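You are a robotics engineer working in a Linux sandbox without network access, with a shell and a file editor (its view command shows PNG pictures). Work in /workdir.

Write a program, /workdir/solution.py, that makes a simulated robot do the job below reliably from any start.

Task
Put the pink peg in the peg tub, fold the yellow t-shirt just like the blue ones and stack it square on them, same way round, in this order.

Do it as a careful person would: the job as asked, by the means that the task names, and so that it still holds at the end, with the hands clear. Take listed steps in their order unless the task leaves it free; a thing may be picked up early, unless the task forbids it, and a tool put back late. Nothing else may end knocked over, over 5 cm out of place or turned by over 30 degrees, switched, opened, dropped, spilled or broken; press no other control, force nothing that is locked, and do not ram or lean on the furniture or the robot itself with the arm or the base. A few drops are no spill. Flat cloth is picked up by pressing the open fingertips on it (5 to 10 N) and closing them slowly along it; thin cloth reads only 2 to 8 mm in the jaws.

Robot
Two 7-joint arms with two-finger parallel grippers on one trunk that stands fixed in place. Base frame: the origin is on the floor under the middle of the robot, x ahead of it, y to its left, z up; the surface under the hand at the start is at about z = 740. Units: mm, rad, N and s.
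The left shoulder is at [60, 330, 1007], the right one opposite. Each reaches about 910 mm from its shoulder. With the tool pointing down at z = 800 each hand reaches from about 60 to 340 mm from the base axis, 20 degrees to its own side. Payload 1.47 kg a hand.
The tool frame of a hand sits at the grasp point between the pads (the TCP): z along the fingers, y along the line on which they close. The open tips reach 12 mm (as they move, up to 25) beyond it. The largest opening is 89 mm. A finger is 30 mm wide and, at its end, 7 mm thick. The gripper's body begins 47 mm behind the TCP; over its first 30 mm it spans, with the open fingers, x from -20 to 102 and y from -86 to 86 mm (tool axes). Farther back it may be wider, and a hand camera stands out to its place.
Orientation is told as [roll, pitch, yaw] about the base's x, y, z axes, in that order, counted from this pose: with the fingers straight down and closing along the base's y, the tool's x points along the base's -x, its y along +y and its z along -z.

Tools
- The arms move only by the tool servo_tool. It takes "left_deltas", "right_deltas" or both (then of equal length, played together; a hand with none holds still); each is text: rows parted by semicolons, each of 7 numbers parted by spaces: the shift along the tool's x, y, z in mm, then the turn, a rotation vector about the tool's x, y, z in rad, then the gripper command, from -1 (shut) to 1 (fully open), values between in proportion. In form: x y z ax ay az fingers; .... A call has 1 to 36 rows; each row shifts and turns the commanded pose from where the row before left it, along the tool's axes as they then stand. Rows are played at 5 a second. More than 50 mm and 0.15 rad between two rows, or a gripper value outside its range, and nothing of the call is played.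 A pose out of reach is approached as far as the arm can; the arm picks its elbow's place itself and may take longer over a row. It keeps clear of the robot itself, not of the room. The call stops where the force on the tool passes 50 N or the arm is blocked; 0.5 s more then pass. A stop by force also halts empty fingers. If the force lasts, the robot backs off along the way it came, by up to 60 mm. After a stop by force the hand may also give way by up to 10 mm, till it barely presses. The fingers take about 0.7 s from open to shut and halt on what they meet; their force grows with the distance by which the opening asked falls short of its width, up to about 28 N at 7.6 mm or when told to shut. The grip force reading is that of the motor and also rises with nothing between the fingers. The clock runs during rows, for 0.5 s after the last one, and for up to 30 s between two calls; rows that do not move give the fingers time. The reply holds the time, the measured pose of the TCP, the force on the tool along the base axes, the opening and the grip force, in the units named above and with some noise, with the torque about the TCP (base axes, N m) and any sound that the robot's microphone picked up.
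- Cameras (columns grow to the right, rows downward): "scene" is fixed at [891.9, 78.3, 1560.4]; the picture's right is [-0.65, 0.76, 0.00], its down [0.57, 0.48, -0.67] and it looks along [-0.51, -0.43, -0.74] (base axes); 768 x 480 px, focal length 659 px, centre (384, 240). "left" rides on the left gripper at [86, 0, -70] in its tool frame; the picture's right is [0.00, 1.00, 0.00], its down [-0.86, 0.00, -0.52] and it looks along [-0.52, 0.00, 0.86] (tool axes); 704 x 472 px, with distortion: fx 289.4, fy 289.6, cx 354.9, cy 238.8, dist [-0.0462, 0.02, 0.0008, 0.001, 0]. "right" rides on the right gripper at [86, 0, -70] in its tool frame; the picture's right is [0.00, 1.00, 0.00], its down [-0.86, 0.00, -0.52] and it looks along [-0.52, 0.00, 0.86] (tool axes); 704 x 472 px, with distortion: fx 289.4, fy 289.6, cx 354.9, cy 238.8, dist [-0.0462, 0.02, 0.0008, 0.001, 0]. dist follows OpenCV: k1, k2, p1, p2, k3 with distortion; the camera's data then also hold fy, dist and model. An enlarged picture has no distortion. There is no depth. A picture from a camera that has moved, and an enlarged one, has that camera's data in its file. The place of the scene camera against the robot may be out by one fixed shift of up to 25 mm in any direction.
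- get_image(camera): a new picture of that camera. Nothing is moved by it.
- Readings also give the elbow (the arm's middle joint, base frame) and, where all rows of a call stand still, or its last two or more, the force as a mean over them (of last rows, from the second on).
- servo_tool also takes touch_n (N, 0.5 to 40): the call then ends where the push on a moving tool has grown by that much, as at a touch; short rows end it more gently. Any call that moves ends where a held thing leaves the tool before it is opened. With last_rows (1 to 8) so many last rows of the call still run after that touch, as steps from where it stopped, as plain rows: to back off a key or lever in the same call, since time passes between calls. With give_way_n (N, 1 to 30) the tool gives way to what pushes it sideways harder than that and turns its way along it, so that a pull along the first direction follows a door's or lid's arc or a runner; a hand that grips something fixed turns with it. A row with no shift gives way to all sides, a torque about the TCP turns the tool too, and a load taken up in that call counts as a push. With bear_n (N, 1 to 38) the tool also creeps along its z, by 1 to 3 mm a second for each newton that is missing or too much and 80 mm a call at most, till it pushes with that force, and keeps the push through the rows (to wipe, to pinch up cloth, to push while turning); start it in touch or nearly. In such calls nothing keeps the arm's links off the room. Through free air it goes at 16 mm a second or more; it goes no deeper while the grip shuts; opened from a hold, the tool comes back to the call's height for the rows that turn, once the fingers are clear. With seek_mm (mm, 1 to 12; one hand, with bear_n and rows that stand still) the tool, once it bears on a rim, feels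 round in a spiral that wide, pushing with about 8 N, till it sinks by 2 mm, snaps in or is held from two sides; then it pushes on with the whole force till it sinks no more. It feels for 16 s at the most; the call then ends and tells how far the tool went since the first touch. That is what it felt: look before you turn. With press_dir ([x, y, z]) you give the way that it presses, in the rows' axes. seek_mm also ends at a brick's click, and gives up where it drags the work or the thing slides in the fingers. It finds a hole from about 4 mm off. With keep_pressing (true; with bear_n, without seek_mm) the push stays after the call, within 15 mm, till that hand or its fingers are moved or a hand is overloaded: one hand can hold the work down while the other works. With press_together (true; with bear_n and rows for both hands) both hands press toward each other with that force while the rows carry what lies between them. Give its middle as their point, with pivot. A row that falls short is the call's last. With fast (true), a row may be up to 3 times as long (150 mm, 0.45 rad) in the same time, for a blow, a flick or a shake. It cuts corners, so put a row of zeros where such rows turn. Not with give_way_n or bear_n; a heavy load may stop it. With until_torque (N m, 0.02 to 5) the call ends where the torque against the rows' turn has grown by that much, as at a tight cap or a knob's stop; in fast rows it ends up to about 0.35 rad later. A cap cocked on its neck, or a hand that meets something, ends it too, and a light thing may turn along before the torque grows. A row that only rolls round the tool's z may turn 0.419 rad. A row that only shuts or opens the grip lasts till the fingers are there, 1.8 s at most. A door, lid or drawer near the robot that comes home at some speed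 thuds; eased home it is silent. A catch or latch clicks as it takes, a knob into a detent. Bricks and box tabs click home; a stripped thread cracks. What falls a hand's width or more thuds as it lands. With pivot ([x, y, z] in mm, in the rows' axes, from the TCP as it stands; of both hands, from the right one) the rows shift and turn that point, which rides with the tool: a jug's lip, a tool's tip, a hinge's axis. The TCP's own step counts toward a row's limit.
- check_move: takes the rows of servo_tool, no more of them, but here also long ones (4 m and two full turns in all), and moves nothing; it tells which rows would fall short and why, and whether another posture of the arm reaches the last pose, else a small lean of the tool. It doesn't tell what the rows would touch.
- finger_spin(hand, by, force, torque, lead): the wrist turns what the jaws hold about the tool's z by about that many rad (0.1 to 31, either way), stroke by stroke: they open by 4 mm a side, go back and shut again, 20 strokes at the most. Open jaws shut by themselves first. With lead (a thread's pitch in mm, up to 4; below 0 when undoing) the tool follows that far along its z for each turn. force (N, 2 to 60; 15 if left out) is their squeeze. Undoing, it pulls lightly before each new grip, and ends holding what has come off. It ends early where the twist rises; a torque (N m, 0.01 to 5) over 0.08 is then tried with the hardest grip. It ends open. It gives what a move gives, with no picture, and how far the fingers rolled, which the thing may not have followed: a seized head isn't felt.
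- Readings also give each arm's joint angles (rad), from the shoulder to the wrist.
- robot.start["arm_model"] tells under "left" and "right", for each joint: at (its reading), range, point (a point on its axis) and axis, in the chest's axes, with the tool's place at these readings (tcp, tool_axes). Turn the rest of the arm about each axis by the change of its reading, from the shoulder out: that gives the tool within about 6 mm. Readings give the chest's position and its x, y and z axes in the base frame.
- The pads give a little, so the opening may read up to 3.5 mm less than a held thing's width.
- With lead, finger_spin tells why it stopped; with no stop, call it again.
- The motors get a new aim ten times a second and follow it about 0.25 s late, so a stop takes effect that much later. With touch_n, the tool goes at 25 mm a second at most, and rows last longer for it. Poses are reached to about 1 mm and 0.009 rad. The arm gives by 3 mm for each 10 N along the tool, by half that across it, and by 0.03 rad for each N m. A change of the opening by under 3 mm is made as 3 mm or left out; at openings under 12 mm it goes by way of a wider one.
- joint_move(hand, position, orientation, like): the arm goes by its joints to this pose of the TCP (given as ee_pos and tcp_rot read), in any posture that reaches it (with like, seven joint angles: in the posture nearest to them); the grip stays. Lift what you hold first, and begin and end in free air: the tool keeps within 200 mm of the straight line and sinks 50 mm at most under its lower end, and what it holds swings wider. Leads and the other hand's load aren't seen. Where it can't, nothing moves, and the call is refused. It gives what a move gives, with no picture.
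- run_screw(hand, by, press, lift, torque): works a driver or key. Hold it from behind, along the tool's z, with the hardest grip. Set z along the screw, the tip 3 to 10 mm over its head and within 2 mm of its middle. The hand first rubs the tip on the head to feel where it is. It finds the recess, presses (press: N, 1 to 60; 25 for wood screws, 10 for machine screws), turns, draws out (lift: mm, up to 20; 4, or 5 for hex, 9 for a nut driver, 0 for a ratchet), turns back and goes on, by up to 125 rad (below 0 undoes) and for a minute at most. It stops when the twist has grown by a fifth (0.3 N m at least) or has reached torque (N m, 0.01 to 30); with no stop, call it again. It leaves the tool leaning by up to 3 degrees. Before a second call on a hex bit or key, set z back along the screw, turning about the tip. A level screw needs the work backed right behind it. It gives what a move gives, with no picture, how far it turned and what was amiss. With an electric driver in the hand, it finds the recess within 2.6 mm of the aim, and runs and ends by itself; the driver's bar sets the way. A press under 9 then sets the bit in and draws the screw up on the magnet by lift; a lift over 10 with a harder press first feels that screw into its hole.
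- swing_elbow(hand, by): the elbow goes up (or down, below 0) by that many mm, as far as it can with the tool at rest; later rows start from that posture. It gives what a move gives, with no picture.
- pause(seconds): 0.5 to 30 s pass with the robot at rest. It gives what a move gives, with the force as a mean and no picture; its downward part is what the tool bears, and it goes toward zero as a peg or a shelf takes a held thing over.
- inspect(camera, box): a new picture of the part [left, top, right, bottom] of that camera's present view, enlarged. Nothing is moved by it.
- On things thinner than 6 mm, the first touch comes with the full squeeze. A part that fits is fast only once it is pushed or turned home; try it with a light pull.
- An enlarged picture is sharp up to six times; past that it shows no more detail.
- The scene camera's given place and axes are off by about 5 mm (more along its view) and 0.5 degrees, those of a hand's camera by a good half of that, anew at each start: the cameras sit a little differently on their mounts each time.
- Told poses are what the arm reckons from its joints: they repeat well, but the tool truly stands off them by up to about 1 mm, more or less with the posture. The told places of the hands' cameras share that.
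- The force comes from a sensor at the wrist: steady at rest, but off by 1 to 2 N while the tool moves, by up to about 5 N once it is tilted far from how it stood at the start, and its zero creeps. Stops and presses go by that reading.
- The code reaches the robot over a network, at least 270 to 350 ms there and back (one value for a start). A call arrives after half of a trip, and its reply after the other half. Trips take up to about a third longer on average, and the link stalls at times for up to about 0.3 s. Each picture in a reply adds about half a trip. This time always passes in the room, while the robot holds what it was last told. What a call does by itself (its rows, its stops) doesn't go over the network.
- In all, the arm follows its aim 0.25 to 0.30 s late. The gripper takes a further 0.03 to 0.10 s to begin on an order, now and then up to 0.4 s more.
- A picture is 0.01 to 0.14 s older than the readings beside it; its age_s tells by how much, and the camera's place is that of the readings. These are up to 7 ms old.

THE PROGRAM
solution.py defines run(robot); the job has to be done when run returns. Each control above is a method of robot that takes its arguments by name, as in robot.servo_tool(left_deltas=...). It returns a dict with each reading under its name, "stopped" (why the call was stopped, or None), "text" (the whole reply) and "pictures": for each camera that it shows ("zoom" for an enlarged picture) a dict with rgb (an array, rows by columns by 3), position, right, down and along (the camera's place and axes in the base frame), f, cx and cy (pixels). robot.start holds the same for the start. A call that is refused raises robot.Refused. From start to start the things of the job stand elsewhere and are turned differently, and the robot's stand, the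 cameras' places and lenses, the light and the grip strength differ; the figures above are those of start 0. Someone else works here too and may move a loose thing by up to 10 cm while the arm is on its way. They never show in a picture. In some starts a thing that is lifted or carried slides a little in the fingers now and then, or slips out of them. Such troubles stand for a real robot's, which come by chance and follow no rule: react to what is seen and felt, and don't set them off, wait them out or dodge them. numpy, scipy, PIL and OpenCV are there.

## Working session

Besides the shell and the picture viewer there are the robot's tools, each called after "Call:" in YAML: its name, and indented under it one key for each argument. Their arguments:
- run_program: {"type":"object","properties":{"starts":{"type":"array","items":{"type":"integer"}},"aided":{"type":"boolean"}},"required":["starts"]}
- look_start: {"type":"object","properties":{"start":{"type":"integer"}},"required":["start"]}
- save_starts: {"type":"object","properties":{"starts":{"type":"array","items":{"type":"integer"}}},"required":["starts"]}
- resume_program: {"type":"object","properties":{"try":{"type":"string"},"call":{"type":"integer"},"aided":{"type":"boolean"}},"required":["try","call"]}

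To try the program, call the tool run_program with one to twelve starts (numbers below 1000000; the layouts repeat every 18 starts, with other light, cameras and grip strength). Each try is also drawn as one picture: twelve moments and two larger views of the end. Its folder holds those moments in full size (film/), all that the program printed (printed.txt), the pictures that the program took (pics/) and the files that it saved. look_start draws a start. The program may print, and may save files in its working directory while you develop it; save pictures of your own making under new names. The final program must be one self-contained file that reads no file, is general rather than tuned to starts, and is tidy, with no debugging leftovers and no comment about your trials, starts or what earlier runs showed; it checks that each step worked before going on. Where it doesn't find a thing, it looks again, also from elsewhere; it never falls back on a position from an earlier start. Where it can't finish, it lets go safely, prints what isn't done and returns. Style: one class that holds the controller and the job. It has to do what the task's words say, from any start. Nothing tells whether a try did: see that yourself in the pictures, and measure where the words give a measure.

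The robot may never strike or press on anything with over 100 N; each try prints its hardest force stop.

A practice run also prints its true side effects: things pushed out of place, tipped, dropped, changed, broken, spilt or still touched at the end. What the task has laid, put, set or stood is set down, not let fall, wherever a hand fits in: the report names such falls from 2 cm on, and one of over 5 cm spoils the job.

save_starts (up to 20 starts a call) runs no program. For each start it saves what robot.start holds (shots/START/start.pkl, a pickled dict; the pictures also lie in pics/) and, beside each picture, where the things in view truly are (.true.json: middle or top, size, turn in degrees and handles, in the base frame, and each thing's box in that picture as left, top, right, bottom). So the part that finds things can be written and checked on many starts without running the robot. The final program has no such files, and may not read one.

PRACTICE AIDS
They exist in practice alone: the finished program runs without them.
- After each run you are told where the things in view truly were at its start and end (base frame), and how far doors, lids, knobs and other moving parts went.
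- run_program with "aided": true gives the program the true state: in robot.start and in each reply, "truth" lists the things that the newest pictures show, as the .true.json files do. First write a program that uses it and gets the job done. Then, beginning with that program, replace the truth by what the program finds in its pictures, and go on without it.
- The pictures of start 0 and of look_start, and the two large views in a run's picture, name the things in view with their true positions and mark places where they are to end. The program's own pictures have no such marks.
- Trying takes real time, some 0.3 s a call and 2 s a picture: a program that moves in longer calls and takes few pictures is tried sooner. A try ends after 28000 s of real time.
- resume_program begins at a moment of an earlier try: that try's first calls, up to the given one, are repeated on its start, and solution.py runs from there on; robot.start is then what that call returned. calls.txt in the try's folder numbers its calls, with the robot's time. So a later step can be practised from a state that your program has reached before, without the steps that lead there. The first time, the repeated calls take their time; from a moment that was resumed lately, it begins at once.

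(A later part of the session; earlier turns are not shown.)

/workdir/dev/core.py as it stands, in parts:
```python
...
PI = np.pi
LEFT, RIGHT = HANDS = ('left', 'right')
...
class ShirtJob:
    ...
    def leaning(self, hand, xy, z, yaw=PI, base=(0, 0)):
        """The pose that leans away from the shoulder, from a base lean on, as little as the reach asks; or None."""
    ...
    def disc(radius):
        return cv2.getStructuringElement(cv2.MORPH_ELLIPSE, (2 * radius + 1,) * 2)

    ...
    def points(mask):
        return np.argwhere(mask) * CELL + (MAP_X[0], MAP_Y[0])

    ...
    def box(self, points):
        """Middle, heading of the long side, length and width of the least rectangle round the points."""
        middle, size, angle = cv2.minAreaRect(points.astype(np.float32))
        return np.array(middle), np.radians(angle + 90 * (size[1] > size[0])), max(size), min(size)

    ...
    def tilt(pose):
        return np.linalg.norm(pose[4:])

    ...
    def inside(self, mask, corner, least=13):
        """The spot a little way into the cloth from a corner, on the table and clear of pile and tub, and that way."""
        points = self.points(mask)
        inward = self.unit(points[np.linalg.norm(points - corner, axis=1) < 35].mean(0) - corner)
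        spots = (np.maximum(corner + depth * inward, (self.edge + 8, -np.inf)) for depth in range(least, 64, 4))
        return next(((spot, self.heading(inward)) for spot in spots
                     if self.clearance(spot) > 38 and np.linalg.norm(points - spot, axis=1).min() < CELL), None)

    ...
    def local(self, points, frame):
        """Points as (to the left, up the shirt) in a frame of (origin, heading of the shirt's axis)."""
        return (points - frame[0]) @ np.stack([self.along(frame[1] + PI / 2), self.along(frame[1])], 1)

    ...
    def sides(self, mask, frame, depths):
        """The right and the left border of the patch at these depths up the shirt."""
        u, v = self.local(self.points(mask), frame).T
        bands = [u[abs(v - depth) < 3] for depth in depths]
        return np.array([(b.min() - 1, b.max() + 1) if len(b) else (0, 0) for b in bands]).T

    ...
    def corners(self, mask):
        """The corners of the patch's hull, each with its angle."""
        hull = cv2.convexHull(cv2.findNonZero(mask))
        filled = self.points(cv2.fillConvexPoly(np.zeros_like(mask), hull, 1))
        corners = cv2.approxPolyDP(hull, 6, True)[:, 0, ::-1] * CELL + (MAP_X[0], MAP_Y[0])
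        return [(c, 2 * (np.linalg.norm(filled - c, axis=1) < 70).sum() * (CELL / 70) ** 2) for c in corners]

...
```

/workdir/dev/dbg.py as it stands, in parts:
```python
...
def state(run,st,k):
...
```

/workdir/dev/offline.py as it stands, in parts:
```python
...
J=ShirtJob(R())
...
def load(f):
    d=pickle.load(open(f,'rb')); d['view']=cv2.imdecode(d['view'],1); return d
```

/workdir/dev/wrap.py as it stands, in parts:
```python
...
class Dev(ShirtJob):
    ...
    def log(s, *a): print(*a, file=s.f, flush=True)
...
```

View /tmp/m.png

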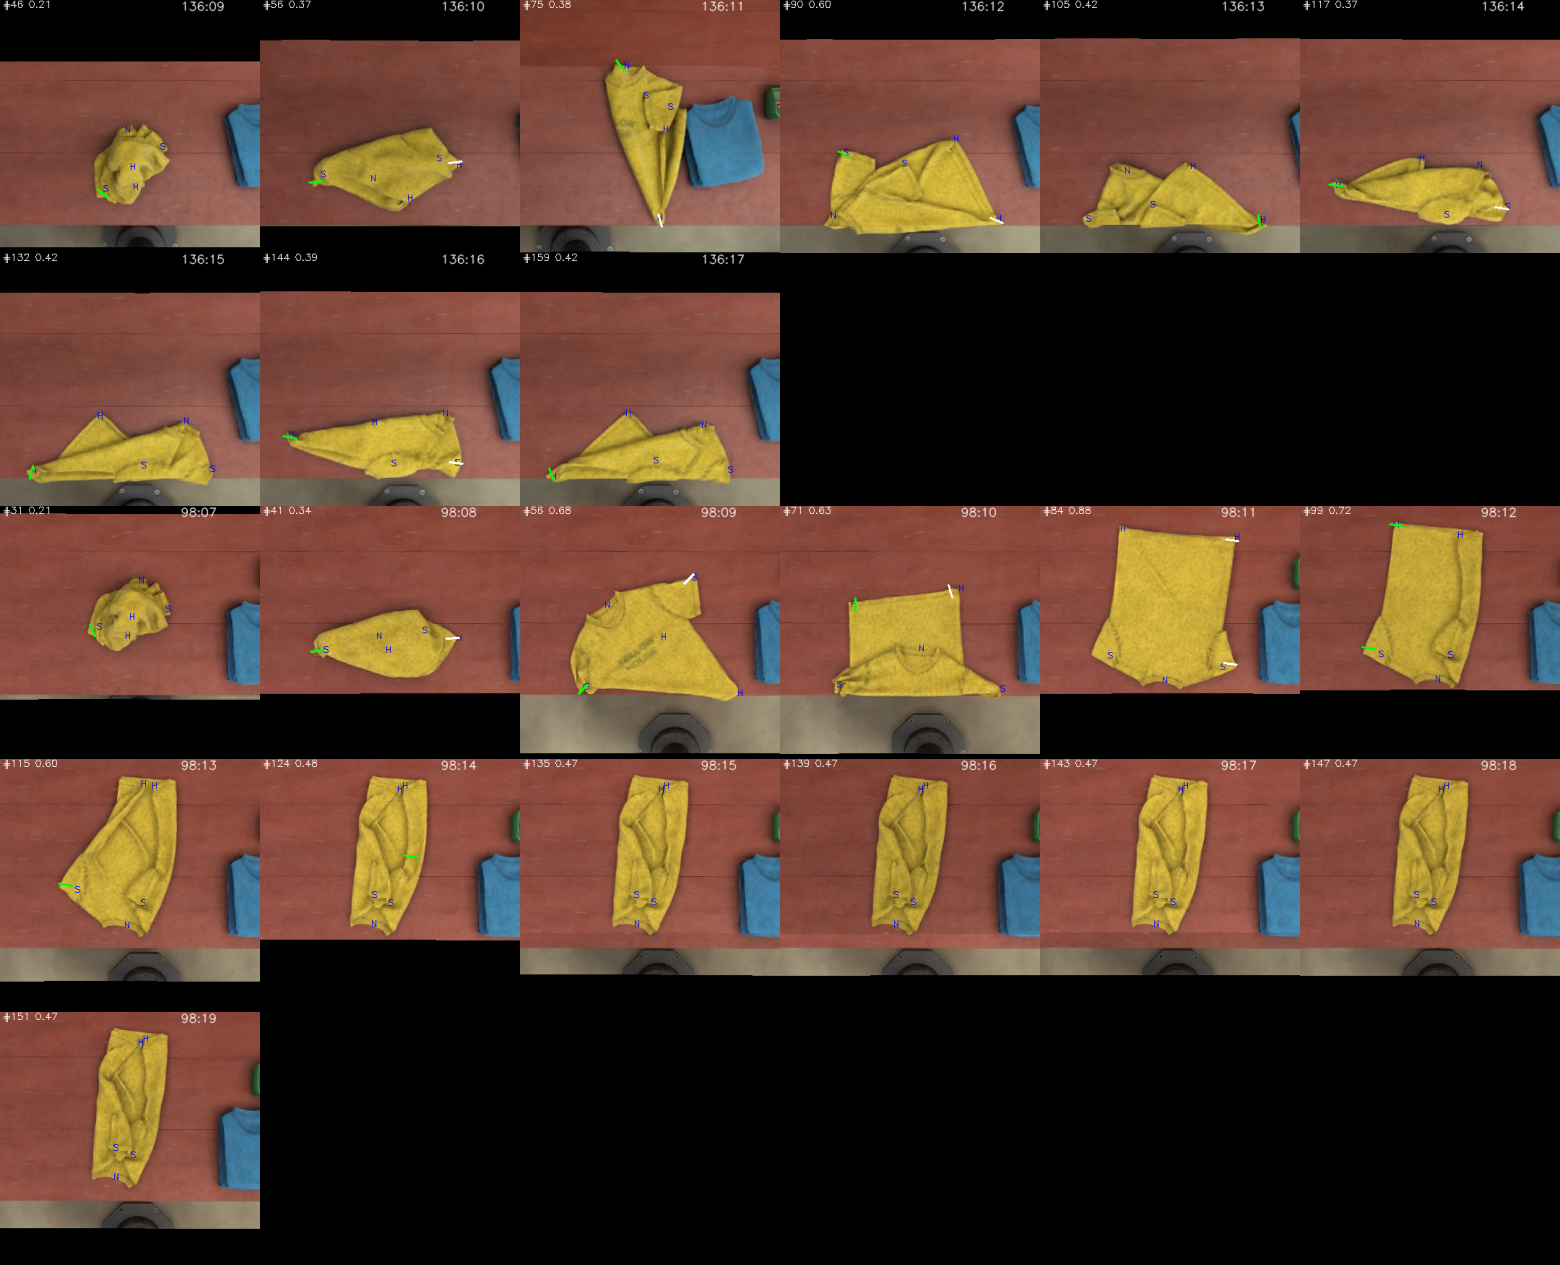

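```bash
cd /workdir; cat dev/dbg.py dev/offline.py; python3 - <<'EOF'
import glob,re
for f in sorted(glob.glob('/workdir/runs/026_start*/log.txt')):
    L=open(f).read().split('\n'); flat=False; out=[]
    for i,l in enumerate(L):
        if l.startswith('FLAT'): flat=True
        if flat and 'PINCH' in l and l.count('[')==1:
            blk=[]
            for m in L[i+1:i+8]:
                if 'PINCH' in m or 'FOUND' in m: break
                blk.append(m)
            hand=0 if 'left' in l else 1
            ws=[re.findall(r'w([\d.]+)',m)[hand] for m in blk if m.startswith('#') and len(re.findall(r'w([\d.]+)',m))>1]
            w=[x for x in ws if float(x)<20]
            p=eval(l[8:]); p=list(p.values())[0]
            out.append('%s%d:%s%s'%('LR'[hand],p[0],w[0] if w else '?','!' if any('TROUBLE' in m for m in blk) else ''))
    print(f.split('start')[1][:3],*out)
EOF
```

```text
import sys,re; sys.path.insert(0,'/workdir/dev')
from offline import *
def state(run,st,k):
    d=load(f'/workdir/runs/{run}_start{st}/v{k:02d}.pkl'); view=d['view']
    J.edge=d['edge']; mask=J.patch(view,'yellow')
    sd=pickle.load(open(f'/workdir/shots/{st%18}/start.pkl','rb')) if False else None
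    J.seen={}
    for f in sorted(glob.glob(f'/workdir/runs/{run}_start{st}/v*.pkl')):
        v=load(f)['view']
        for c in ('blue','green'):
            m=J.patch(v,c)
            if m is not None and (c not in J.seen or m.sum()>len(J.seen[c])): J.seen[c]=J.points(m)
    for c in ('blue','green'): J.seen.setdefault(c,np.array([[500,-500.]]))
    return d,view,mask
if __name__=='__main__':
    for a in sys.argv[2:]:
        st,k=map(int,a.split(':')); d,view,mask=state(sys.argv[1],st,k)
        hem=J.find_hem(mask); fr=hem and J.lies_flat(mask,hem)
        print(a,'edge',J.edge,'hem',hem and (hem[0].round(),round(hem[1],2)),'flat',bool(fr),'truth',d['truth'] and d['truth']['own_corners'])
        if hem:
            c=J.hem_corners(mask,hem); print('   ',np.round(c).tolist(),[round(J.clearance(x)) for x in c], J.hem_poses(mask,hem,None,False) is not None,[[J.pinch_pose(h,x,0) is not None for h in HANDS] for x in c])
import cv2,json,numpy as np,sys,pickle,glob
sys.path.insert(0,'/workdir/dev'); import core; from core import *
class R: start=pickle.load(open('/workdir/shots/0/start.pkl','rb'))
J=ShirtJob(R())
def pic(f):
    d=json.load(open(f.replace('.png','.json'))); d['rgb']=cv2.imread(f)[...,::-1].copy()
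    d.setdefault('dist',[0]*5); d.setdefault('fy',d['f']); return d
def load(f):
    d=pickle.load(open(f,'rb')); d['view']=cv2.imdecode(d['view'],1); return d
121 R770:2.7 R435:0.0! R491:5.2 L785:3.1 L489:2.1
123 L760:2.5 L436:0.0! L467:3.7 L864:3.7 L591:1.6 L814:7.1
124 L700:4.1 L409:1.9 L806:2.7 L557:0.0! L543:4.3 L597:4.1 L566:3.2
136
137 L745:3.3 L416:2.3 L807:2.3 L525:2.6 L609:5.9 L590:5.0
90/ R778:2.4 R429:0.0! R471:3.6 L789:2.4 L488:0.0! L522:3.3
91/ R774:2.3 R429:0.0! R464:4.4 L781:2.3 L468:0.0! L512:2.3 R582:4.4
93/ L778:2.8 L439:0.0! L474:3.6 L789:2.8 L487:4.1
94/ R752:2.9 R423:0.0! R459:3.6 L779:3.1 L484:2.4 L582:4.8 R579:2.9
95/ R789:2.3 L454:0.0! L516:3.6 L868:2.3 L576:0.0! L608:4.3
96/ L781:2.5 L482:2.5 L862:2.9 L579:0.7! L613:6.1 L653:4.7 L627:3.2 L825:4.0
98/ R862:2.4 R521:2.0 L905:2.8 L563:0.0! L609:3.2 L688:4.0
```

```bash
cd /workdir; grep -E "PINCH|FOUND|TROUBLE" runs/026_start136/log.txt | tail -22 | cut -c1-170; python3 - <<'EOF'
import sys; sys.path.insert(0,'/workdir/dev')
from dbg import *
for k,last in [(13,[(356,330),(356,-150)]),(15,[(356,530),(356,0)]),(17,[(356,530),(356,0)])]:
    d,view,mask=state('026',136,k)
    print(k,J.edge,[(c.tolist(),round(a,2),J.inside(mask,c) is not None) for c,a in J.corners(mask)])
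EOF
grep -B3 "FOUND v1[357]" runs/026_start136/log.txt | cut -c1-200; grep -B5 "FOUND v1[357]" runs/026_start136/log.txt | grep servo | cut -c1-200
```

```text
  FOUND v07_green.png [ 667. -495.] area 11144 edge 334.0
  FOUND v08_pink.png [ 669. -491.] area 680 edge 334.0
  FOUND v09_yellow.png [504.  61.] area 31324 edge 336.0
  PINCH {'left': [421.98, 133.67, 743.0, 2.45, 0.0, -0.0]}
  FOUND v10_yellow.png [492. 150.] area 56924 edge 336.0
  PINCH {'left': [454.9, 352.52, 743.0, 3.28, 0.0, 0.0], 'right': [508.58, -33.08, 743.0, 3.28, 0.0, 0.0]}
  TROUBLE the cloth is not in the hand
  FOUND v11_yellow.png [ 596. -124.] area 62376 edge 336.0
  PINCH {'left': [775.97, -46.19, 747.35, 2.24, 0.28, -0.35], 'right': [348.27, -155.7, 743.0, 4.98, 0.0, 0.0]}
  FOUND v12_yellow.png [425.  86.] area 91692 edge 338.0
  PINCH {'left': [530.91, 265.22, 743.0, 2.73, 0.0, -0.0], 'right': [347.77, -157.56, 743.0, 2.73, 0.0, -0.0]}
  FOUND v13_yellow.png [400. 130.] area 61852 edge 338.0
  PINCH {'left': [346.0, -121.09, 743.0, 1.69, 0.0, -0.0]}
  FOUND v14_yellow.png [429.  98.] area 56512 edge 336.0
  PINCH {'left': [445.47, 354.76, 743.0, 3.0, 0.0, -0.0], 'right': [381.79, -105.0, 743.0, 3.0, 0.0, -0.0]}
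  FOUND v15_yellow.png [397.  69.] area 62632 edge 338.0
  PINCH {'left': [351.61, 339.22, 743.0, 4.53, 0.0, 0.0]}
  FOUND v16_yellow.png [426.  74.] area 59744 edge 336.0
  PINCH {'left': [448.48, 347.39, 743.0, 2.99, 0.0, -0.0], 'right': [376.77, -113.3, 743.0, 2.99, 0.0, -0.0]}
  FOUND v17_yellow.png [398.  69.] area 62388 edge 338.0
  PINCH {'left': [346.0, 339.73, 743.0, 1.91, 0.0, -0.0]}
  TROUBLE the shirt would not lie flat
13 338.0 [([358.0, 368.0], np.float64(1.92), True), ([500.0, 292.0], np.float64(2.33), True), ([508.0, 80.0], np.float64(2.64), True), ([336.0, -138.0], np.float64(1.31), True), ([310.0, -94.0], np.float64(2.24), True), ([328.0, 344.0], np.float64(2.11), True)]
15 338.0 [([356.0, 352.0], np.float64(1.51), True), ([516.0, 150.0], np.float64(2.42), True), ([492.0, -84.0], np.float64(2.65), True), ([464.0, -126.0], np.float64(2.49), True), ([346.0, -162.0], np.float64(2.08), True), ([318.0, -144.0], np.float64(1.98), True), ([324.0, 322.0], np.float64(2.03), True)]
17 338.0 [([342.0, 354.0], np.float64(1.17), True), ([520.0, 126.0], np.float64(2.46), True), ([480.0, -110.0], np.float64(2.35), True), ([338.0, -156.0], np.float64(1.94), True), ([322.0, -148.0], np.float64(1.78), True), ([326.0, 328.0], np.float64(1.7), True)]
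#102 servo 1335/237 [ 514   38 1205] f[0.1 0.  0.1] w88.7 j[0.6 0.1 0.1 0.6] [ 510 -462  990] f[ 0.2 -0.1  0.3] w36.0 j[-0.2 -0.  -0.1 -0.3] 
#104 joint 1339/240 [ 330  128 1205] f[ 0.2 -0.1  0. ] w88.7 j[ 0.8 -0.5  0.   0.8] [ 510 -461  990] f[-0.1 -0.3 -0.1] w36.0 j[-0.2 -0.  -0.1 -0.3] 
  truth [[492.0, 71.0, 742.0], [343.0, -123.0, 755.0], [386.0, 181.0, 764.0], [346.0, 360.0, 747.0]] [480.0, 254.0, 742.0] 0.42 771.0
  FOUND v13_yellow.png [400. 130.] area 61852 edge 338.0
--
#129 servo 1750/308 [ 512   38 1205] f[0.2 0.2 0.2] w88.7 j[0.6 0.1 0.1 0.7] [ 510 -460  990] f[-0.3 -0.2  0.7] w35.5 j[-0.2 -0.  -0.1 -0.3] 
#131 joint 1754/310 [ 330   80 1205] f[0.1 0.1 0.5] w88.7 j[ 1.  -0.4 -0.   0.9] [ 510 -460  990] f[-0.1 -0.6  0.7] w35.5 j[-0.2 -0.  -0.1 -0.3] 
  truth [[502.0, 158.0, 745.0], [348.0, 341.0, 758.0], [364.0, 36.0, 741.0], [353.0, -155.0, 751.0]] [488.0, -80.0, 749.0] 0.42 773.0
  FOUND v15_yellow.png [397.  69.] area 62632 edge 338.0
--
#156 servo 2147/380 [ 512   39 1205] f[0.2 0.2 0.4] w88.7 j[0.6 0.1 0.1 0.6] [ 510 -461  990] f[-0.3 -0.3  0.6] w36.4 j[-0.3 -0.  -0.  -0.3] 
#158 joint 2150/382 [ 330   85 1205] f[ 0.3 -0.1  0.3] w88.7 j[ 1.  -0.4 -0.1  0.9] [ 510 -461  990] f[-0.3 -0.2  0.6] w36.4 j[-0.3 -0.  -0.  -0.3] 
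  truth [[508.0, 135.0, 749.0], [333.0, 342.0, 753.0], [378.0, 58.0, 741.0], [351.0, -149.0, 745.0]] [475.0, -74.0, 760.0] 0.42 771.0
  FOUND v17_yellow.png [398.  69.] area 62388 edge 338.0
#102 servo 1335/237 [ 514   38 1205] f[0.1 0.  0.1] w88.7 j[0.6 0.1 0.1 0.6] [ 510 -462  990] f[ 0.2 -0.1  0.3] w36.0 j[-0.2 -0.  -0.1 -0.3] 
#129 servo 1750/308 [ 512   38 1205] f[0.2 0.2 0.2] w88.7 j[0.6 0.1 0.1 0.7] [ 510 -460  990] f[-0.3 -0.2  0.7] w35.5 j[-0.2 -0.  -0.1 -0.3] 
#156 servo 2147/380 [ 512   39 1205] f[0.2 0.2 0.4] w88.7 j[0.6 0.1 0.1 0.6] [ 510 -461  990] f[-0.3 -0.3  0.6] w36.4 j[-0.3 -0.  -0.  -0.3] 
```

```bash
cd /workdir; for s in 90 91 94 121 124 96; do echo == $s; grep -A14 "HELD" runs/026_start$s/log.txt | grep -E "HELD|servo" | cut -c1-175; grep "^PILE" runs/026_start$s/log.txt; done; python3 -c "
import sys; sys.path.insert(0,'dev')
from offline import *
print(J.shoulder)
for x,z in [(350,1000),(355,950),(400,930),(450,880),(485,845),(535,800),(540,790)]:
    print(x,z,[(lim,next((y for y in range(-520,-200,5) if (p:=J.leaning(LEFT,np.array([x,y]),z,PI/2,(0,-.45))) is not None and J.tilt(p)<lim),None)) for lim in (1.15,1.3,1.45,1.6)])
"
```

```text
== 90
  HELD 8.910625816954035 [[-54.0, 197.0], [72.0, 202.0]] [8.1, 3.6] [752, 745]
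#150 servo 2198/388 [475  59 820] f[ 0.5 -1.  -0.9] w6.9 j[ 1.5  0.2 -1.  -2.5] [456 -49 816] f[0.3 0.7 0.7] w3.6 j[-1.1 -0.5  1.8  2.1] 
#154 servo 2257/393 [ 558   45 1016] f[ 0.4 -0.6 -1.3] w6.0 j[ 1.2  0.4 -1.1 -1.7] [ 538  -61 1010] f[-0.2  0.6  0. ] w3.3 j[-1.7 -0.4  2.   1.8] 
#157 servo 2350/403 [ 472 -471  874] f[ 0.4 -0.8 -1. ] w6.0 j[ 1.3  1.3 -0.5 -1.4] [ 470 -576  864] f[-0.1  0.6  0.6] w3.3 j[-1.8  1.1  1.6  1.6] 
#158 servo 2385/406 [ 543 -420  804] f[ 0.  -2.  -0.5] w6.0 j[ 1.2  1.4 -0.4 -1.8] [ 541 -527  799] f[-1.  -0.5  5.4] w3.6 j[-1.5  1.1  1.4  1.7] 
#160 servo 2417/410 [ 502 -313  906] f[ 0.8 -0.6 -0.9] w44.1 j[ 1.3  0.7 -0.4 -2.3] [ 541 -527  798] f[-0.6 -1.   5.3] w3.6 j[-1.5  1.1  1.4  1.7] 
#161 servo 2440/412 [ 502 -314  906] f[ 0.4 -0.8 -0.9] w44.1 j[ 1.3  0.7 -0.4 -2.3] [ 543 -616  796] f[-1.3  0.3  5.8] w3.3 j[-1.5  1.1  1.4  1.5] 
#162 servo 2469/416 [ 503 -314  906] f[ 0.6 -0.8 -0.8] w44.1 j[ 1.3  0.7 -0.4 -2.3] [ 576 -614  963] f[-0.1  0.3  0.5] w43.2 j[-1.4  1.   1.5  1.4] 
#165 servo 2477/426 [510 462 990] f[ 0.2 -0.5 -0.9] w44.1 j[-0.2 -0.  -0.1 -0.3] [ 435 -549 1205] f[0.3 0.3 1. ] w88.8 j[-0.6 -0.3 -0.  -0.6] 
PILE (array([ 375.05461018, -552.58431718]), np.float64(0.03446909841300316)) (225.590087890625, 184.9935302734375)
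== 91
  HELD 12.476971704485344 [[-51.0, 179.0], [75.0, 192.0]] [9.2, 5.7] [754, 746]
#162 servo 2289/424 [453  83 823] f[-0.7 -0.4  0.1] w8.4 j[ 0.7  0.  -0.3 -2.2] [418 -26 818] f[ 0.6 -0.1  0.9] w4.8 j[-1.1 -0.3  1.9  2.3] 
#166 servo 2346/429 [ 524   67 1008] f[-0.4 -0.4 -0.2] w8.4 j[ 0.6  0.1 -0.3 -1.6] [ 489  -38 1000] f[ 0.2 -0.3  0.9] w4.8 j[-1.5 -0.3  1.9  2.1] 
#169 servo 2435/438 [ 533 -291  805] f[-1.2 -0.4  3. ] w8.4 j[ 0.9  1.  -0.  -1. ] [ 521 -404  796] f[-0.1 -0.9  4. ] w4.8 j[-1.5  1.   1.5  2.1] 
#171 servo 2470/442 [ 567 -234  956] f[ 0.7 -0.3 -1.1] w44.3 j[ 0.8  0.8 -0.  -1. ] [ 555 -404  964] f[ 0.3 -0.6  0.7] w43.7 j[-1.4  0.9  1.7  1.9] 
#174 servo 2482/450 [511 462 990] f[-0.4 -0.1  0.1] w44.3 j[-0.3 -0.  -0.  -0.3] [ 429 -329 1205] f[ 0.8 -0.4  1.2] w88.8 j[-0.  -0.5  0.   0. ] 
PILE (array([ 365.98755077, -333.47651513]), np.float64(0.023805025346539388)) (218.9379425048828, 178.42562866210938)
== 94
  HELD 2.169237519684316 [[-61.0, 186.0], [65.0, 192.0]] [7.2, 7.9] [754, 750]
#158 servo 2322/418 [452  51 823] f[-0.8 -0.6  0.1] w6.5 j[ 0.7  0.1 -0.1 -2. ] [444 -63 821] f[-0.2  1.  -0.3] w7.2 j[-1.1 -0.3  1.8  2. ] ['stops so far: 1, the hardest at 5
#162 servo 2372/423 [ 529   49 1011] f[-0.5 -0.3 -0.3] w6.5 j[ 0.6  0.1 -0.2 -1.4] [ 522  -63 1007] f[ 0.1  0.3 -0.1] w7.2 j[-1.6 -0.4  2.   1.8] ['stops so far: 1, the hardes
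#165 servo 2454/433 [ 538 -378  813] f[-1.  -0.3  1. ] w6.5 j[ 0.9  1.2  0.2 -0.9] [ 532 -490  807] f[0.  0.3 1.1] w7.2 j[-1.5  1.   1.5  1.8] ['stops so far: 1, the hardest a
#166 servo 2463/434 [ 541 -379  808] f[-1.9  0.   3.1] w6.8 j[ 0.9  1.2  0.2 -0.9] [ 535 -490  801] f[-0.2  0.   3.1] w7.2 j[-1.5  1.   1.4  1.8] ['stops so far: 1, the hardes
#168 servo 2489/438 [ 554 -295  942] f[-0.5  0.1  0.5] w43.6 j[ 0.7  0.7  0.2 -1. ] [ 570 -489  970] f[0.2 0.1 0.2] w44.4 j[-1.4  0.9  1.6  1.7] ['stops so far: 1, the hardest
#171 servo 2494/446 [511 461 990] f[-0.7  0.2  0.2] w43.6 j[-0.2 -0.  -0.1 -0.3] [ 432 -427 1205] f[0.2 0.1 0.1] w88.8 j[-0.3 -0.5 -0.  -0.3] ['stops so far: 1, the hardest at
PILE (array([ 370.6477845 , -430.72970704]), np.float64(0.03123983249895712)) (220.01759338378906, 179.537353515625)
== 121
  HELD 5.928289994561744 [[-57.0, 179.0], [69.0, 191.0]] [6.3, 7.1] [751, 749]
#144 servo 2263/362 [470  87 822] f[-0.5  0.6 -0.4] w4.8 j[ 1.1  0.1 -0.6 -2.1] [449 -23 819] f[-0.3  0.4 -0.2] w5.7 j[-1.3 -0.3  2.1  2.2] 
#148 servo 2313/367 [ 542   82 1005] f[ 0.1  0.9 -0.8] w4.8 j[ 1.   0.1 -0.7 -1.6] [ 524  -27 1002] f[-0.1  0.2 -0.3] w5.7 j[-1.8 -0.4  2.2  1.9] 
#151 servo 2417/376 [ 544 -306  802] f[-0.5  0.5  1.4] w4.8 j[ 1.   1.1 -0.3 -1.1] [ 539 -418  799] f[-0.5  0.   2.7] w6.1 j[-1.4  0.9  1.4  1.9] 
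#153 servo 2455/380 [ 537 -246  955] f[-0.1  0.3 -0.5] w44.1 j[ 1.1  0.7 -0.4 -1.1] [ 537 -420  969] f[ 0.  -0.2 -0.2] w44.1 j[-1.5  0.7  1.7  1.8] 
#156 servo 2464/389 [511 462 990] f[ 0.3  0.3 -0.2] w44.1 j[-0.1 -0.  -0.1 -0.3] [ 437 -355 1205] f[-0.1  0.2  0. ] w88.8 j[-0.1 -0.5 -0.  -0.1] 
PILE (array([ 376.18627093, -359.03016293]), np.float64(0.037020115454054814)) (219.84925842285156, 180.61691284179688)
== 124
  HELD -4.025057814614314 [[-67.0, 181.0], [59.0, 180.0]] [10.8, 10.0] [748, 749]
#161 servo 2454/421 [464 338 820] f[-0.9 -0.4 -0.3] w9.2 j[ 0.7 -0.2 -0.7  1.2] [430 217 815] f[0.4 0.4 0. ] w8.9 j[ 1.2  0.7 -0.1  2.9] ['the left wrist leant on something, u
#165 servo 2505/426 [530 321 996] f[-0.4 -1.1 -0.5] w8.9 j[ 0.7 -0.1 -0.6  1.2] [497 200 997] f[ 0.5  0.6 -0.3] w8.4 j[0.9 0.7 0.  2.3] 
#168 servo 2584/435 [517  41 800] f[-0.3 -0.3  1.5] w8.9 j[ 0.8  0.4 -0.3  2. ] [527 -82 801] f[-0.3  0.3  4.7] w9.2 j[ 0.6  0.4 -0.1  1.9] 
#170 servo 2619/440 [551  43 968] f[ 0.1 -0.3 -0.2] w44.0 j[ 0.8  0.3 -0.3  2. ] [561 -82 968] f[ 0.2 -0.3  0.1] w44.3 j[ 0.6  0.3 -0.1  1.8] 
#173 servo 2626/448 [ 424  -29 1205] f[-0.2 -0.1 -0.2] w88.8 j[ 0.9  0.  -0.   0.9] [ 510 -462  989] f[ 0.3 -0.3  0. ] w44.3 j[-0.1 -0.  -0.2 -0.3] 
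PILE (array([363.11696909, -36.10460426]), np.float64(0.05549850445065063)) (222.54571533203125, 181.1650848388672)
== 96
  HELD 1.406505424465081 [[-62.0, 181.0], [64.0, 171.0]] [7.9, 6.8] [748, 746]
#157 servo 2397/400 [509 266 819] f[-0.7  0.3  1. ] w6.5 j[-0.1 -0.   0.3  1.4] [500 140 813] f[ 0.1  0.6 -0.4] w6.8 j[ 1.1  0.6 -0.2  2.8] 
#161 servo 2454/404 [569 254 989] f[-0.6  0.4  0.5] w6.5 j[-0.1  0.1  0.3  1.5] [560 131 986] f[ 0.3  0.4 -0.2] w6.8 j[0.7 0.7 0.  2.3] 
#164 servo 2535/412 [565 -21 801] f[-1.1  1.   5.3] w6.8 j[0.3 0.7 0.4 2.3] [ 583 -142  797] f[-0.4  0.3  2.1] w6.8 j[ 0.4  0.5 -0.1  1.7] 
#166 servo 2574/417 [562 -22 968] f[-0.6  0.7  0.8] w43.6 j[0.3 0.5 0.4 2.2] [ 582 -144  966] f[ 0.2 -0.3  0.5] w43.9 j[ 0.5  0.3 -0.1  1.8] 
#169 servo 2584/426 [510 462 990] f[-0.3  0.5  0.6] w43.6 j[-0.3 -0.   0.1 -0.3] [ 480  -83 1205] f[0.1 0.2 0. ] w88.9 j[ 0.6 -0.1  0.1  0.6] 
PILE (array([419.32232112, -85.47244553]), np.float64(0.020830322262596734)) (223.82640075683594, 183.62681579589844)
{'left': array([  60.032,  329.976, 1007.1  ]), 'right': array([  59.768, -330.024, 1007.1  ])}
350 1000 [(1.15, -520), (1.3, -520), (1.45, -520), (1.6, -520)]
355 950 [(1.15, -520), (1.3, -520), (1.45, -520), (1.6, -520)]
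400 930 [(1.15, -510), (1.3, -515), (1.45, -515), (1.6, -515)]
450 880 [(1.15, -485), (1.3, -485), (1.45, -485), (1.6, -485)]
485 845 [(1.15, -460), (1.3, -460), (1.45, -460), (1.6, -460)]
535 800 [(1.15, -420), (1.3, -425), (1.45, -425), (1.6, -425)]
540 790 [(1.15, -415), (1.3, -415), (1.45, -415), (1.6, -415)]
```

```bash
cd /workdir; grep -l "leant" runs/02[3-6]_start*/log.txt; grep -h "leant" runs/02[3-6]_start*/log.txt | cut -c1-420; grep -B6 "leant" runs/026_start124/log.txt | cut -c1-200 | head -12; grep -h "leant" runs/026_start124/calls.txt | cut -c1-400 | head -3; ls runs/026_start124 | head -50 | tr '\n' ' '
```

```text
runs/026_start124/log.txt
#160 servo 2425/418 [419 353 748] f[-0.4 -3.8 11.3] w10.8 j[ 1.5 -0.1 -1.5  0.7] [386 232 749] f[0.7 1.4 8.7] w10.0 j[ 1.2  0.8 -0.1  3.1] ['the left wrist leant on something, up to 17 N']
#161 servo 2454/421 [464 338 820] f[-0.9 -0.4 -0.3] w9.2 j[ 0.7 -0.2 -0.7  1.2] [430 217 815] f[0.4 0.4 0. ] w8.9 j[ 1.2  0.7 -0.1  2.9] ['the left wrist leant on something, up to 14 N']
  FOUND v17_yellow.png [472. 267.] area 38452 edge 326.0
  PACKAGE [570. 239.] 2.86 213.70668654854114 191.28281482295125
  PINCH {'left': [414.22, 352.66, 752.0, 4.33, 0.24, -0.07], 'right': [380.67, 231.21, 752.0, 1.39, 0.24, -0.07]}
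#157 joint 2346/404 [511 461 991] f[-0.1 -0.4 -0.6] w88.8 j[-0.2 -0.  -0.  -0.3] [ 511 -460  990] f[ 0.1 -0.2  0.1] w44.3 j[-0.4 -0.   0.1 -0.3] 
#158 servo 2352/410 [414 354 781] f[-0.7  0.3 -0.2] w59.9 j[-0.1 -0.2  0.   0.7] [380 230 784] f[ 0.5 -0.4 -0.1] w60.5 j[ 1.1  0.7 -0.   3.1] 
#159 servo 2366/413 [414 352 749] f[-0.9  0.2  0.4] w59.9 j[ 1.2 -0.1 -1.2  0.8] [380 231 748] f[ 0.6 -0.4  1.7] w60.5 j[ 1.2  0.8 -0.1  3.1] 
#160 servo 2425/418 [419 353 748] f[-0.4 -3.8 11.3] w10.8 j[ 1.5 -0.1 -1.5  0.7] [386 232 749] f[0.7 1.4 8.7] w10.0 j[ 1.2  0.8 -0.1  3.1] ['the left wrist leant on something, up to 17 N']
  HELD -4.025057814614314 [[-67.0, 181.0], [59.0, 180.0]] [10.8, 10.0] [748, 749]
#161 servo 2454/421 [464 338 820] f[-0.9 -0.4 -0.3] w9.2 j[ 0.7 -0.2 -0.7  1.2] [430 217 815] f[0.4 0.4 0. ] w8.9 j[ 1.2  0.7 -0.1  2.9] ['the left wrist leant on something, up to 14 N']
calls.txt film film.png log.txt pics printed.txt s01_raised.png s02_lift.png s03_down.png s04_end.png solution.py v01_green.png v02_blue.png v03_green.png v04_pink.png v05_green.png v06_pink.png v07.pkl v07_yellow.png v08.pkl v08_yellow.png v09.pkl v09_yellow.png v10.pkl v10_yellow.png v11.pkl v11_yellow.png v12.pkl v12_yellow.png v13.pkl v13_yellow.png v14.pkl v14_yellow.png v15.pkl v15_yellow.png v16_blue.png v17.pkl v17_yellow.png v18.pkl v18_yellow.png 
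```

```bash
cd /workdir; cat > dev/neat.py <<'EOF'
import sys,re; sys.path.insert(0,'/workdir/dev')
from dbg import *
def metrics(mask,view,frame):
    pts=J.points(mask); mid,head,L,W=J.box(pts)
    u,v=J.local(pts,frame).T
    depths=np.arange(v.min()+15,v.max()-45,6); r,l=J.sides(mask,frame,depths)
    cols=np.arange(-70,71,6); lo=np.array([v[abs(u-c)<3].min(initial=999) for c in cols]); hi=np.array([v[abs(u-c)<3].max(initial=-999) for c in cols])
    out=[np.median(r)-u.min(),u.max()-np.median(l),np.median(lo)-v.min(),v.max()-np.median(hi)]
    g=cv2.GaussianBlur(view[...,1].astype(np.float32),(0,0),.7); inner=cv2.erode(mask,J.disc(4))>0
    bg=cv2.medianBlur(view[...,1].copy(),15).astype(np.float32); dark=(g/np.maximum(bg,1))[inner]
    return 'box %3.0fx%3.0f fill %.2f ang %5.1f | ext u %4.0f %4.0f v %4.0f %4.0f | med u %4.0f %4.0f v %4.0f %4.0f | out %s | slope fold %5.1f | dark %.3f %.3f'%(L,W,len(pts)*4/L/W,np.degrees((head-frame[1]+PI/4)%(PI/2)-PI/4),u.min(),u.max(),v.min(),v.max(),np.median(r),np.median(l),np.median(lo),np.median(hi),np.round(out).astype(int),np.degrees(np.arctan(np.polyfit(cols,lo,1)[0])),(dark<.85).mean(),(dark<.75).mean())
run=sys.argv[1]
for st in sys.argv[2:]:
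    log=open(f'/workdir/runs/{run}_start{st}/log.txt').read()
    if 'RESULT' not in log: continue
    ks=sorted(int(f[-6:-4]) for f in glob.glob(f'/workdir/runs/{run}_start{st}/v*.pkl'))
    x,y,h=map(float,re.search(r'PILE \(array\(\[\s*([-\d.]+)\s*,\s*([-\d.]+)\s*\]\), np.float64\(([-\d.e]+)',log).groups())
    px,py,ph=map(float,re.findall(r'PACKAGE \[\s*([-\d.]+)\s+([-\d.]+)\s*\] ([-\d.]+)',log)[-1])
    d,view,mask=state(run,int(st),ks[-2]); print(st.ljust(3),'P',metrics(mask,view,(np.array([px,py]),ph)))
    d,view,mask=state(run,int(st),ks[-1]); print('    R',metrics(mask,view,(np.array([x,y]),h)),d['truth'] and d['truth']['top_z'])
EOF
python3 dev/neat.py 026 94 124 121 93 137 91 95 96 123 90; grep -h RESULT runs/026_start94/log.txt runs/026_start124/log.txt | cut -c60-900; python3 - <<'EOF'
import json
for t in json.load(open('/workdir/shots/3/pics/000_scene.true.json')) if False else []: pass
import glob
f=glob.glob('/workdir/shots/3/**/*scene*.true.json',recursive=True)[0]; d=json.load(open(f))
for t in (d if isinstance(d,list) else d.get('things',d)): print(t)
EOF
```

```text
94  P box 224x198 fill 0.90 ang  -0.1 | ext u  -99   99 v   -2  222 | med u  -97   96 v   -0  213 | out [2 3 2 9] | slope fold  -1.3 | dark 0.018 0.000
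    R box 216x188 fill 0.91 ang  -1.8 | ext u  -89  100 v   -1  216 | med u  -87   99 v    3  211 | out [2 1 4 5] | slope fold   6.7 | dark 0.012 0.002 827.0
124 P box 222x193 fill 0.90 ang  -1.6 | ext u  -96   96 v   -4  222 | med u  -94   96 v   -1  210 | out [ 2  1  3 12] | slope fold   1.4 | dark 0.031 0.010
    R box 207x186 fill 0.95 ang   1.6 | ext u  -95   92 v   -4  205 | med u  -94   91 v   -2  198 | out [1 1 1 8] | slope fold  -0.2 | dark 0.020 0.004 830.0
121 P box 221x193 fill 0.87 ang   0.0 | ext u  -96   97 v   -1  219 | med u  -89   92 v    0  210 | out [ 7  5  1 10] | slope fold  -0.3 | dark 0.004 0.001
    R box 216x180 fill 0.90 ang  -2.1 | ext u  -95   86 v  -10  207 | med u  -94   78 v   -6  201 | out [2 9 4 6] | slope fold   5.0 | dark 0.030 0.007 828.0
93  P box 232x187 fill 0.87 ang  -3.3 | ext u  -93   95 v   -3  228 | med u  -90   89 v   -0  219 | out [3 5 3 9] | slope fold   2.8 | dark 0.011 0.000
    R box 212x192 fill 0.88 ang   0.0 | ext u  -91  101 v    6  218 | med u  -88   94 v   11  214 | out [3 7 5 4] | slope fold   3.8 | dark 0.043 0.006 837.0
137 P box 243x206 fill 0.87 ang   0.7 | ext u -102  105 v   -3  240 | med u -101  102 v   -1  224 | out [ 2  2  2 16] | slope fold   0.8 | dark 0.009 0.000
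    R box 218x208 fill 0.89 ang  -4.1 | ext u -100  112 v   -7  214 | med u  -93  109 v   -4  207 | out [7 3 3 7] | slope fold  -1.0 | dark 0.008 0.001 824.0
91  P box 231x192 fill 0.89 ang   2.9 | ext u  -95   95 v   -5  231 | med u  -94   94 v    3  216 | out [ 1  1  8 15] | slope fold  -5.6 | dark 0.029 0.003
    R box 213x187 fill 0.87 ang -11.6 | ext u  -96  108 v    8  224 | med u  -80  101 v   13  214 | out [16  7  5 11] | slope fold   2.7 | dark 0.010 0.002 826.0
95  P box 238x199 fill 0.85 ang  -0.5 | ext u -100   99 v   -3  235 | med u  -96   94 v   -1  225 | out [ 4  4  2 10] | slope fold  -4.0 | dark 0.009 0.001
    R box 206x184 fill 0.89 ang  -1.5 | ext u  -92   95 v    9  215 | med u  -89   84 v   16  211 | out [ 2 10  7  4] | slope fold  -0.4 | dark 0.069 0.022 840.0
96  P box 224x204 fill 0.89 ang  -1.5 | ext u -103  100 v   -3  224 | med u -101  100 v   -0  210 | out [ 2  0  3 14] | slope fold   3.2 | dark 0.027 0.003
    R box 215x205 fill 0.89 ang   7.6 | ext u -117   98 v   -8  220 | med u -111   89 v   -1  206 | out [ 7 10  7 14] | slope fold  -9.3 | dark 0.042 0.014 839.0
123 P box 227x206 fill 0.85 ang  -3.8 | ext u -105  104 v   -4  227 | med u  -98   99 v   -1  208 | out [ 7  4  3 19] | slope fold   4.5 | dark 0.024 0.006
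    R box 218x208 fill 0.84 ang   4.1 | ext u  -94  118 v  -15  202 | med u  -88  104 v  -13  196 | out [ 6 14  2  6] | slope fold   2.4 | dark 0.052 0.011 829.0
90  P box 244x203 fill 0.88 ang   1.9 | ext u -102  101 v   -4  244 | med u -100   98 v   -1  229 | out [ 3  2  3 15] | slope fold  -2.2 | dark 0.008 0.001
    R box 201x196 fill 0.84 ang -11.6 | ext u  -98  125 v   28  238 | med u  -66  112 v   42  224 | out [32 13 14 15] | slope fold -12.6 | dark 0.028 0.001 836.0
{'name': 'yellow t-shirt', 'centre': [465.0, -428.0, 798.0], 'corners': [[376.0, -515.0, 791.0], [567.0, -511.0, 794.0], [577.0, -343.0, 793.0], [391.0, -338.0, 813.0]], 'top_z': 827.0, 'own_corners': [[557.0, -406.0, 794.0], [567.0, -471.0, 793.0], [477.0, -467.0, 791.0], [452.0, -393.0, 792.0]], 'lies_open': 0.25, 'neck': [563.0, -430.0, 797.0]}
'name': 'yellow t-shirt', 'centre': [456.0, -31.0, 797.0], 'corners': [[375.0, -131.0, 796.0], [579.0, -106.0, 791.0], [551.0, 63.0, 787.0], [368.0, 53.0, 795.0]], 'top_z': 830.0, 'own_corners': [[557.0, 12.0, 814.0], [563.0, -67.0, 797.0], [428.0, -32.0, 786.0], [439.0, -7.0, 811.0]], 'lies_open': 0.26, 'neck': [546.0, -20.0, 815.0]}
{'name': 'pink peg', 'centre': [618.0, -19.0, 748.0], 'size': [74.0, 18.0, 16.0], 'yaw': 106.0, 'tilt': 0, 'foot_top_z': [740.0, 756.0], 'box': [349, 378, 405, 394]}
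{'name': 'tee peg tub', 'top': [665.0, -295.0, 744.0], 'size': [119.0, 84.0], 'yaw': -90.0}
{'name': 'yellow t-shirt', 'centre': [563.0, 171.0, 774.0], 'corners': [[508.0, 76.0, 749.0], [646.0, 106.0, 742.0], [538.0, 296.0, 745.0], [474.0, 234.0, 753.0]], 'top_z': 860.0, 'own_corners': [[501.0, 200.0, 742.0], [551.0, 176.0, 741.0], [549.0, 74.0, 741.0], [544.0, 270.0, 745.0]], 'lies_open': 0.21, 'neck': [644.0, 127.0, 742.0], 'box': [443, 332, 624, 457]}
{'name': 'folded blue t-shirt', 'centre': [482.0, -207.0, 771.0], 'size': [189.0, 229.0, 21.0], 'yaw': -89.0, 'tilt': 0, 'foot_top_z': [761.0, 782.0], 'box': [202, 190, 360, 333]}
{'name': 'folded blue t-shirt', 'centre': [480.0, -204.0, 750.0], 'size': [189.0, 229.0, 21.0], 'yaw': -92.0, 'tilt': 0, 'foot_top_z': [738.0, 762.0], 'box': [228, 220, 367, 337]}
{'name': 'peg tub', 'centre': [665.0, -295.0, 757.0], 'size': [125.0, 90.0, 35.0], 'yaw': -90.0, 'tilt': 0, 'foot_top_z': [740.0, 775.0], 'box': [116, 310, 226, 398]}
```

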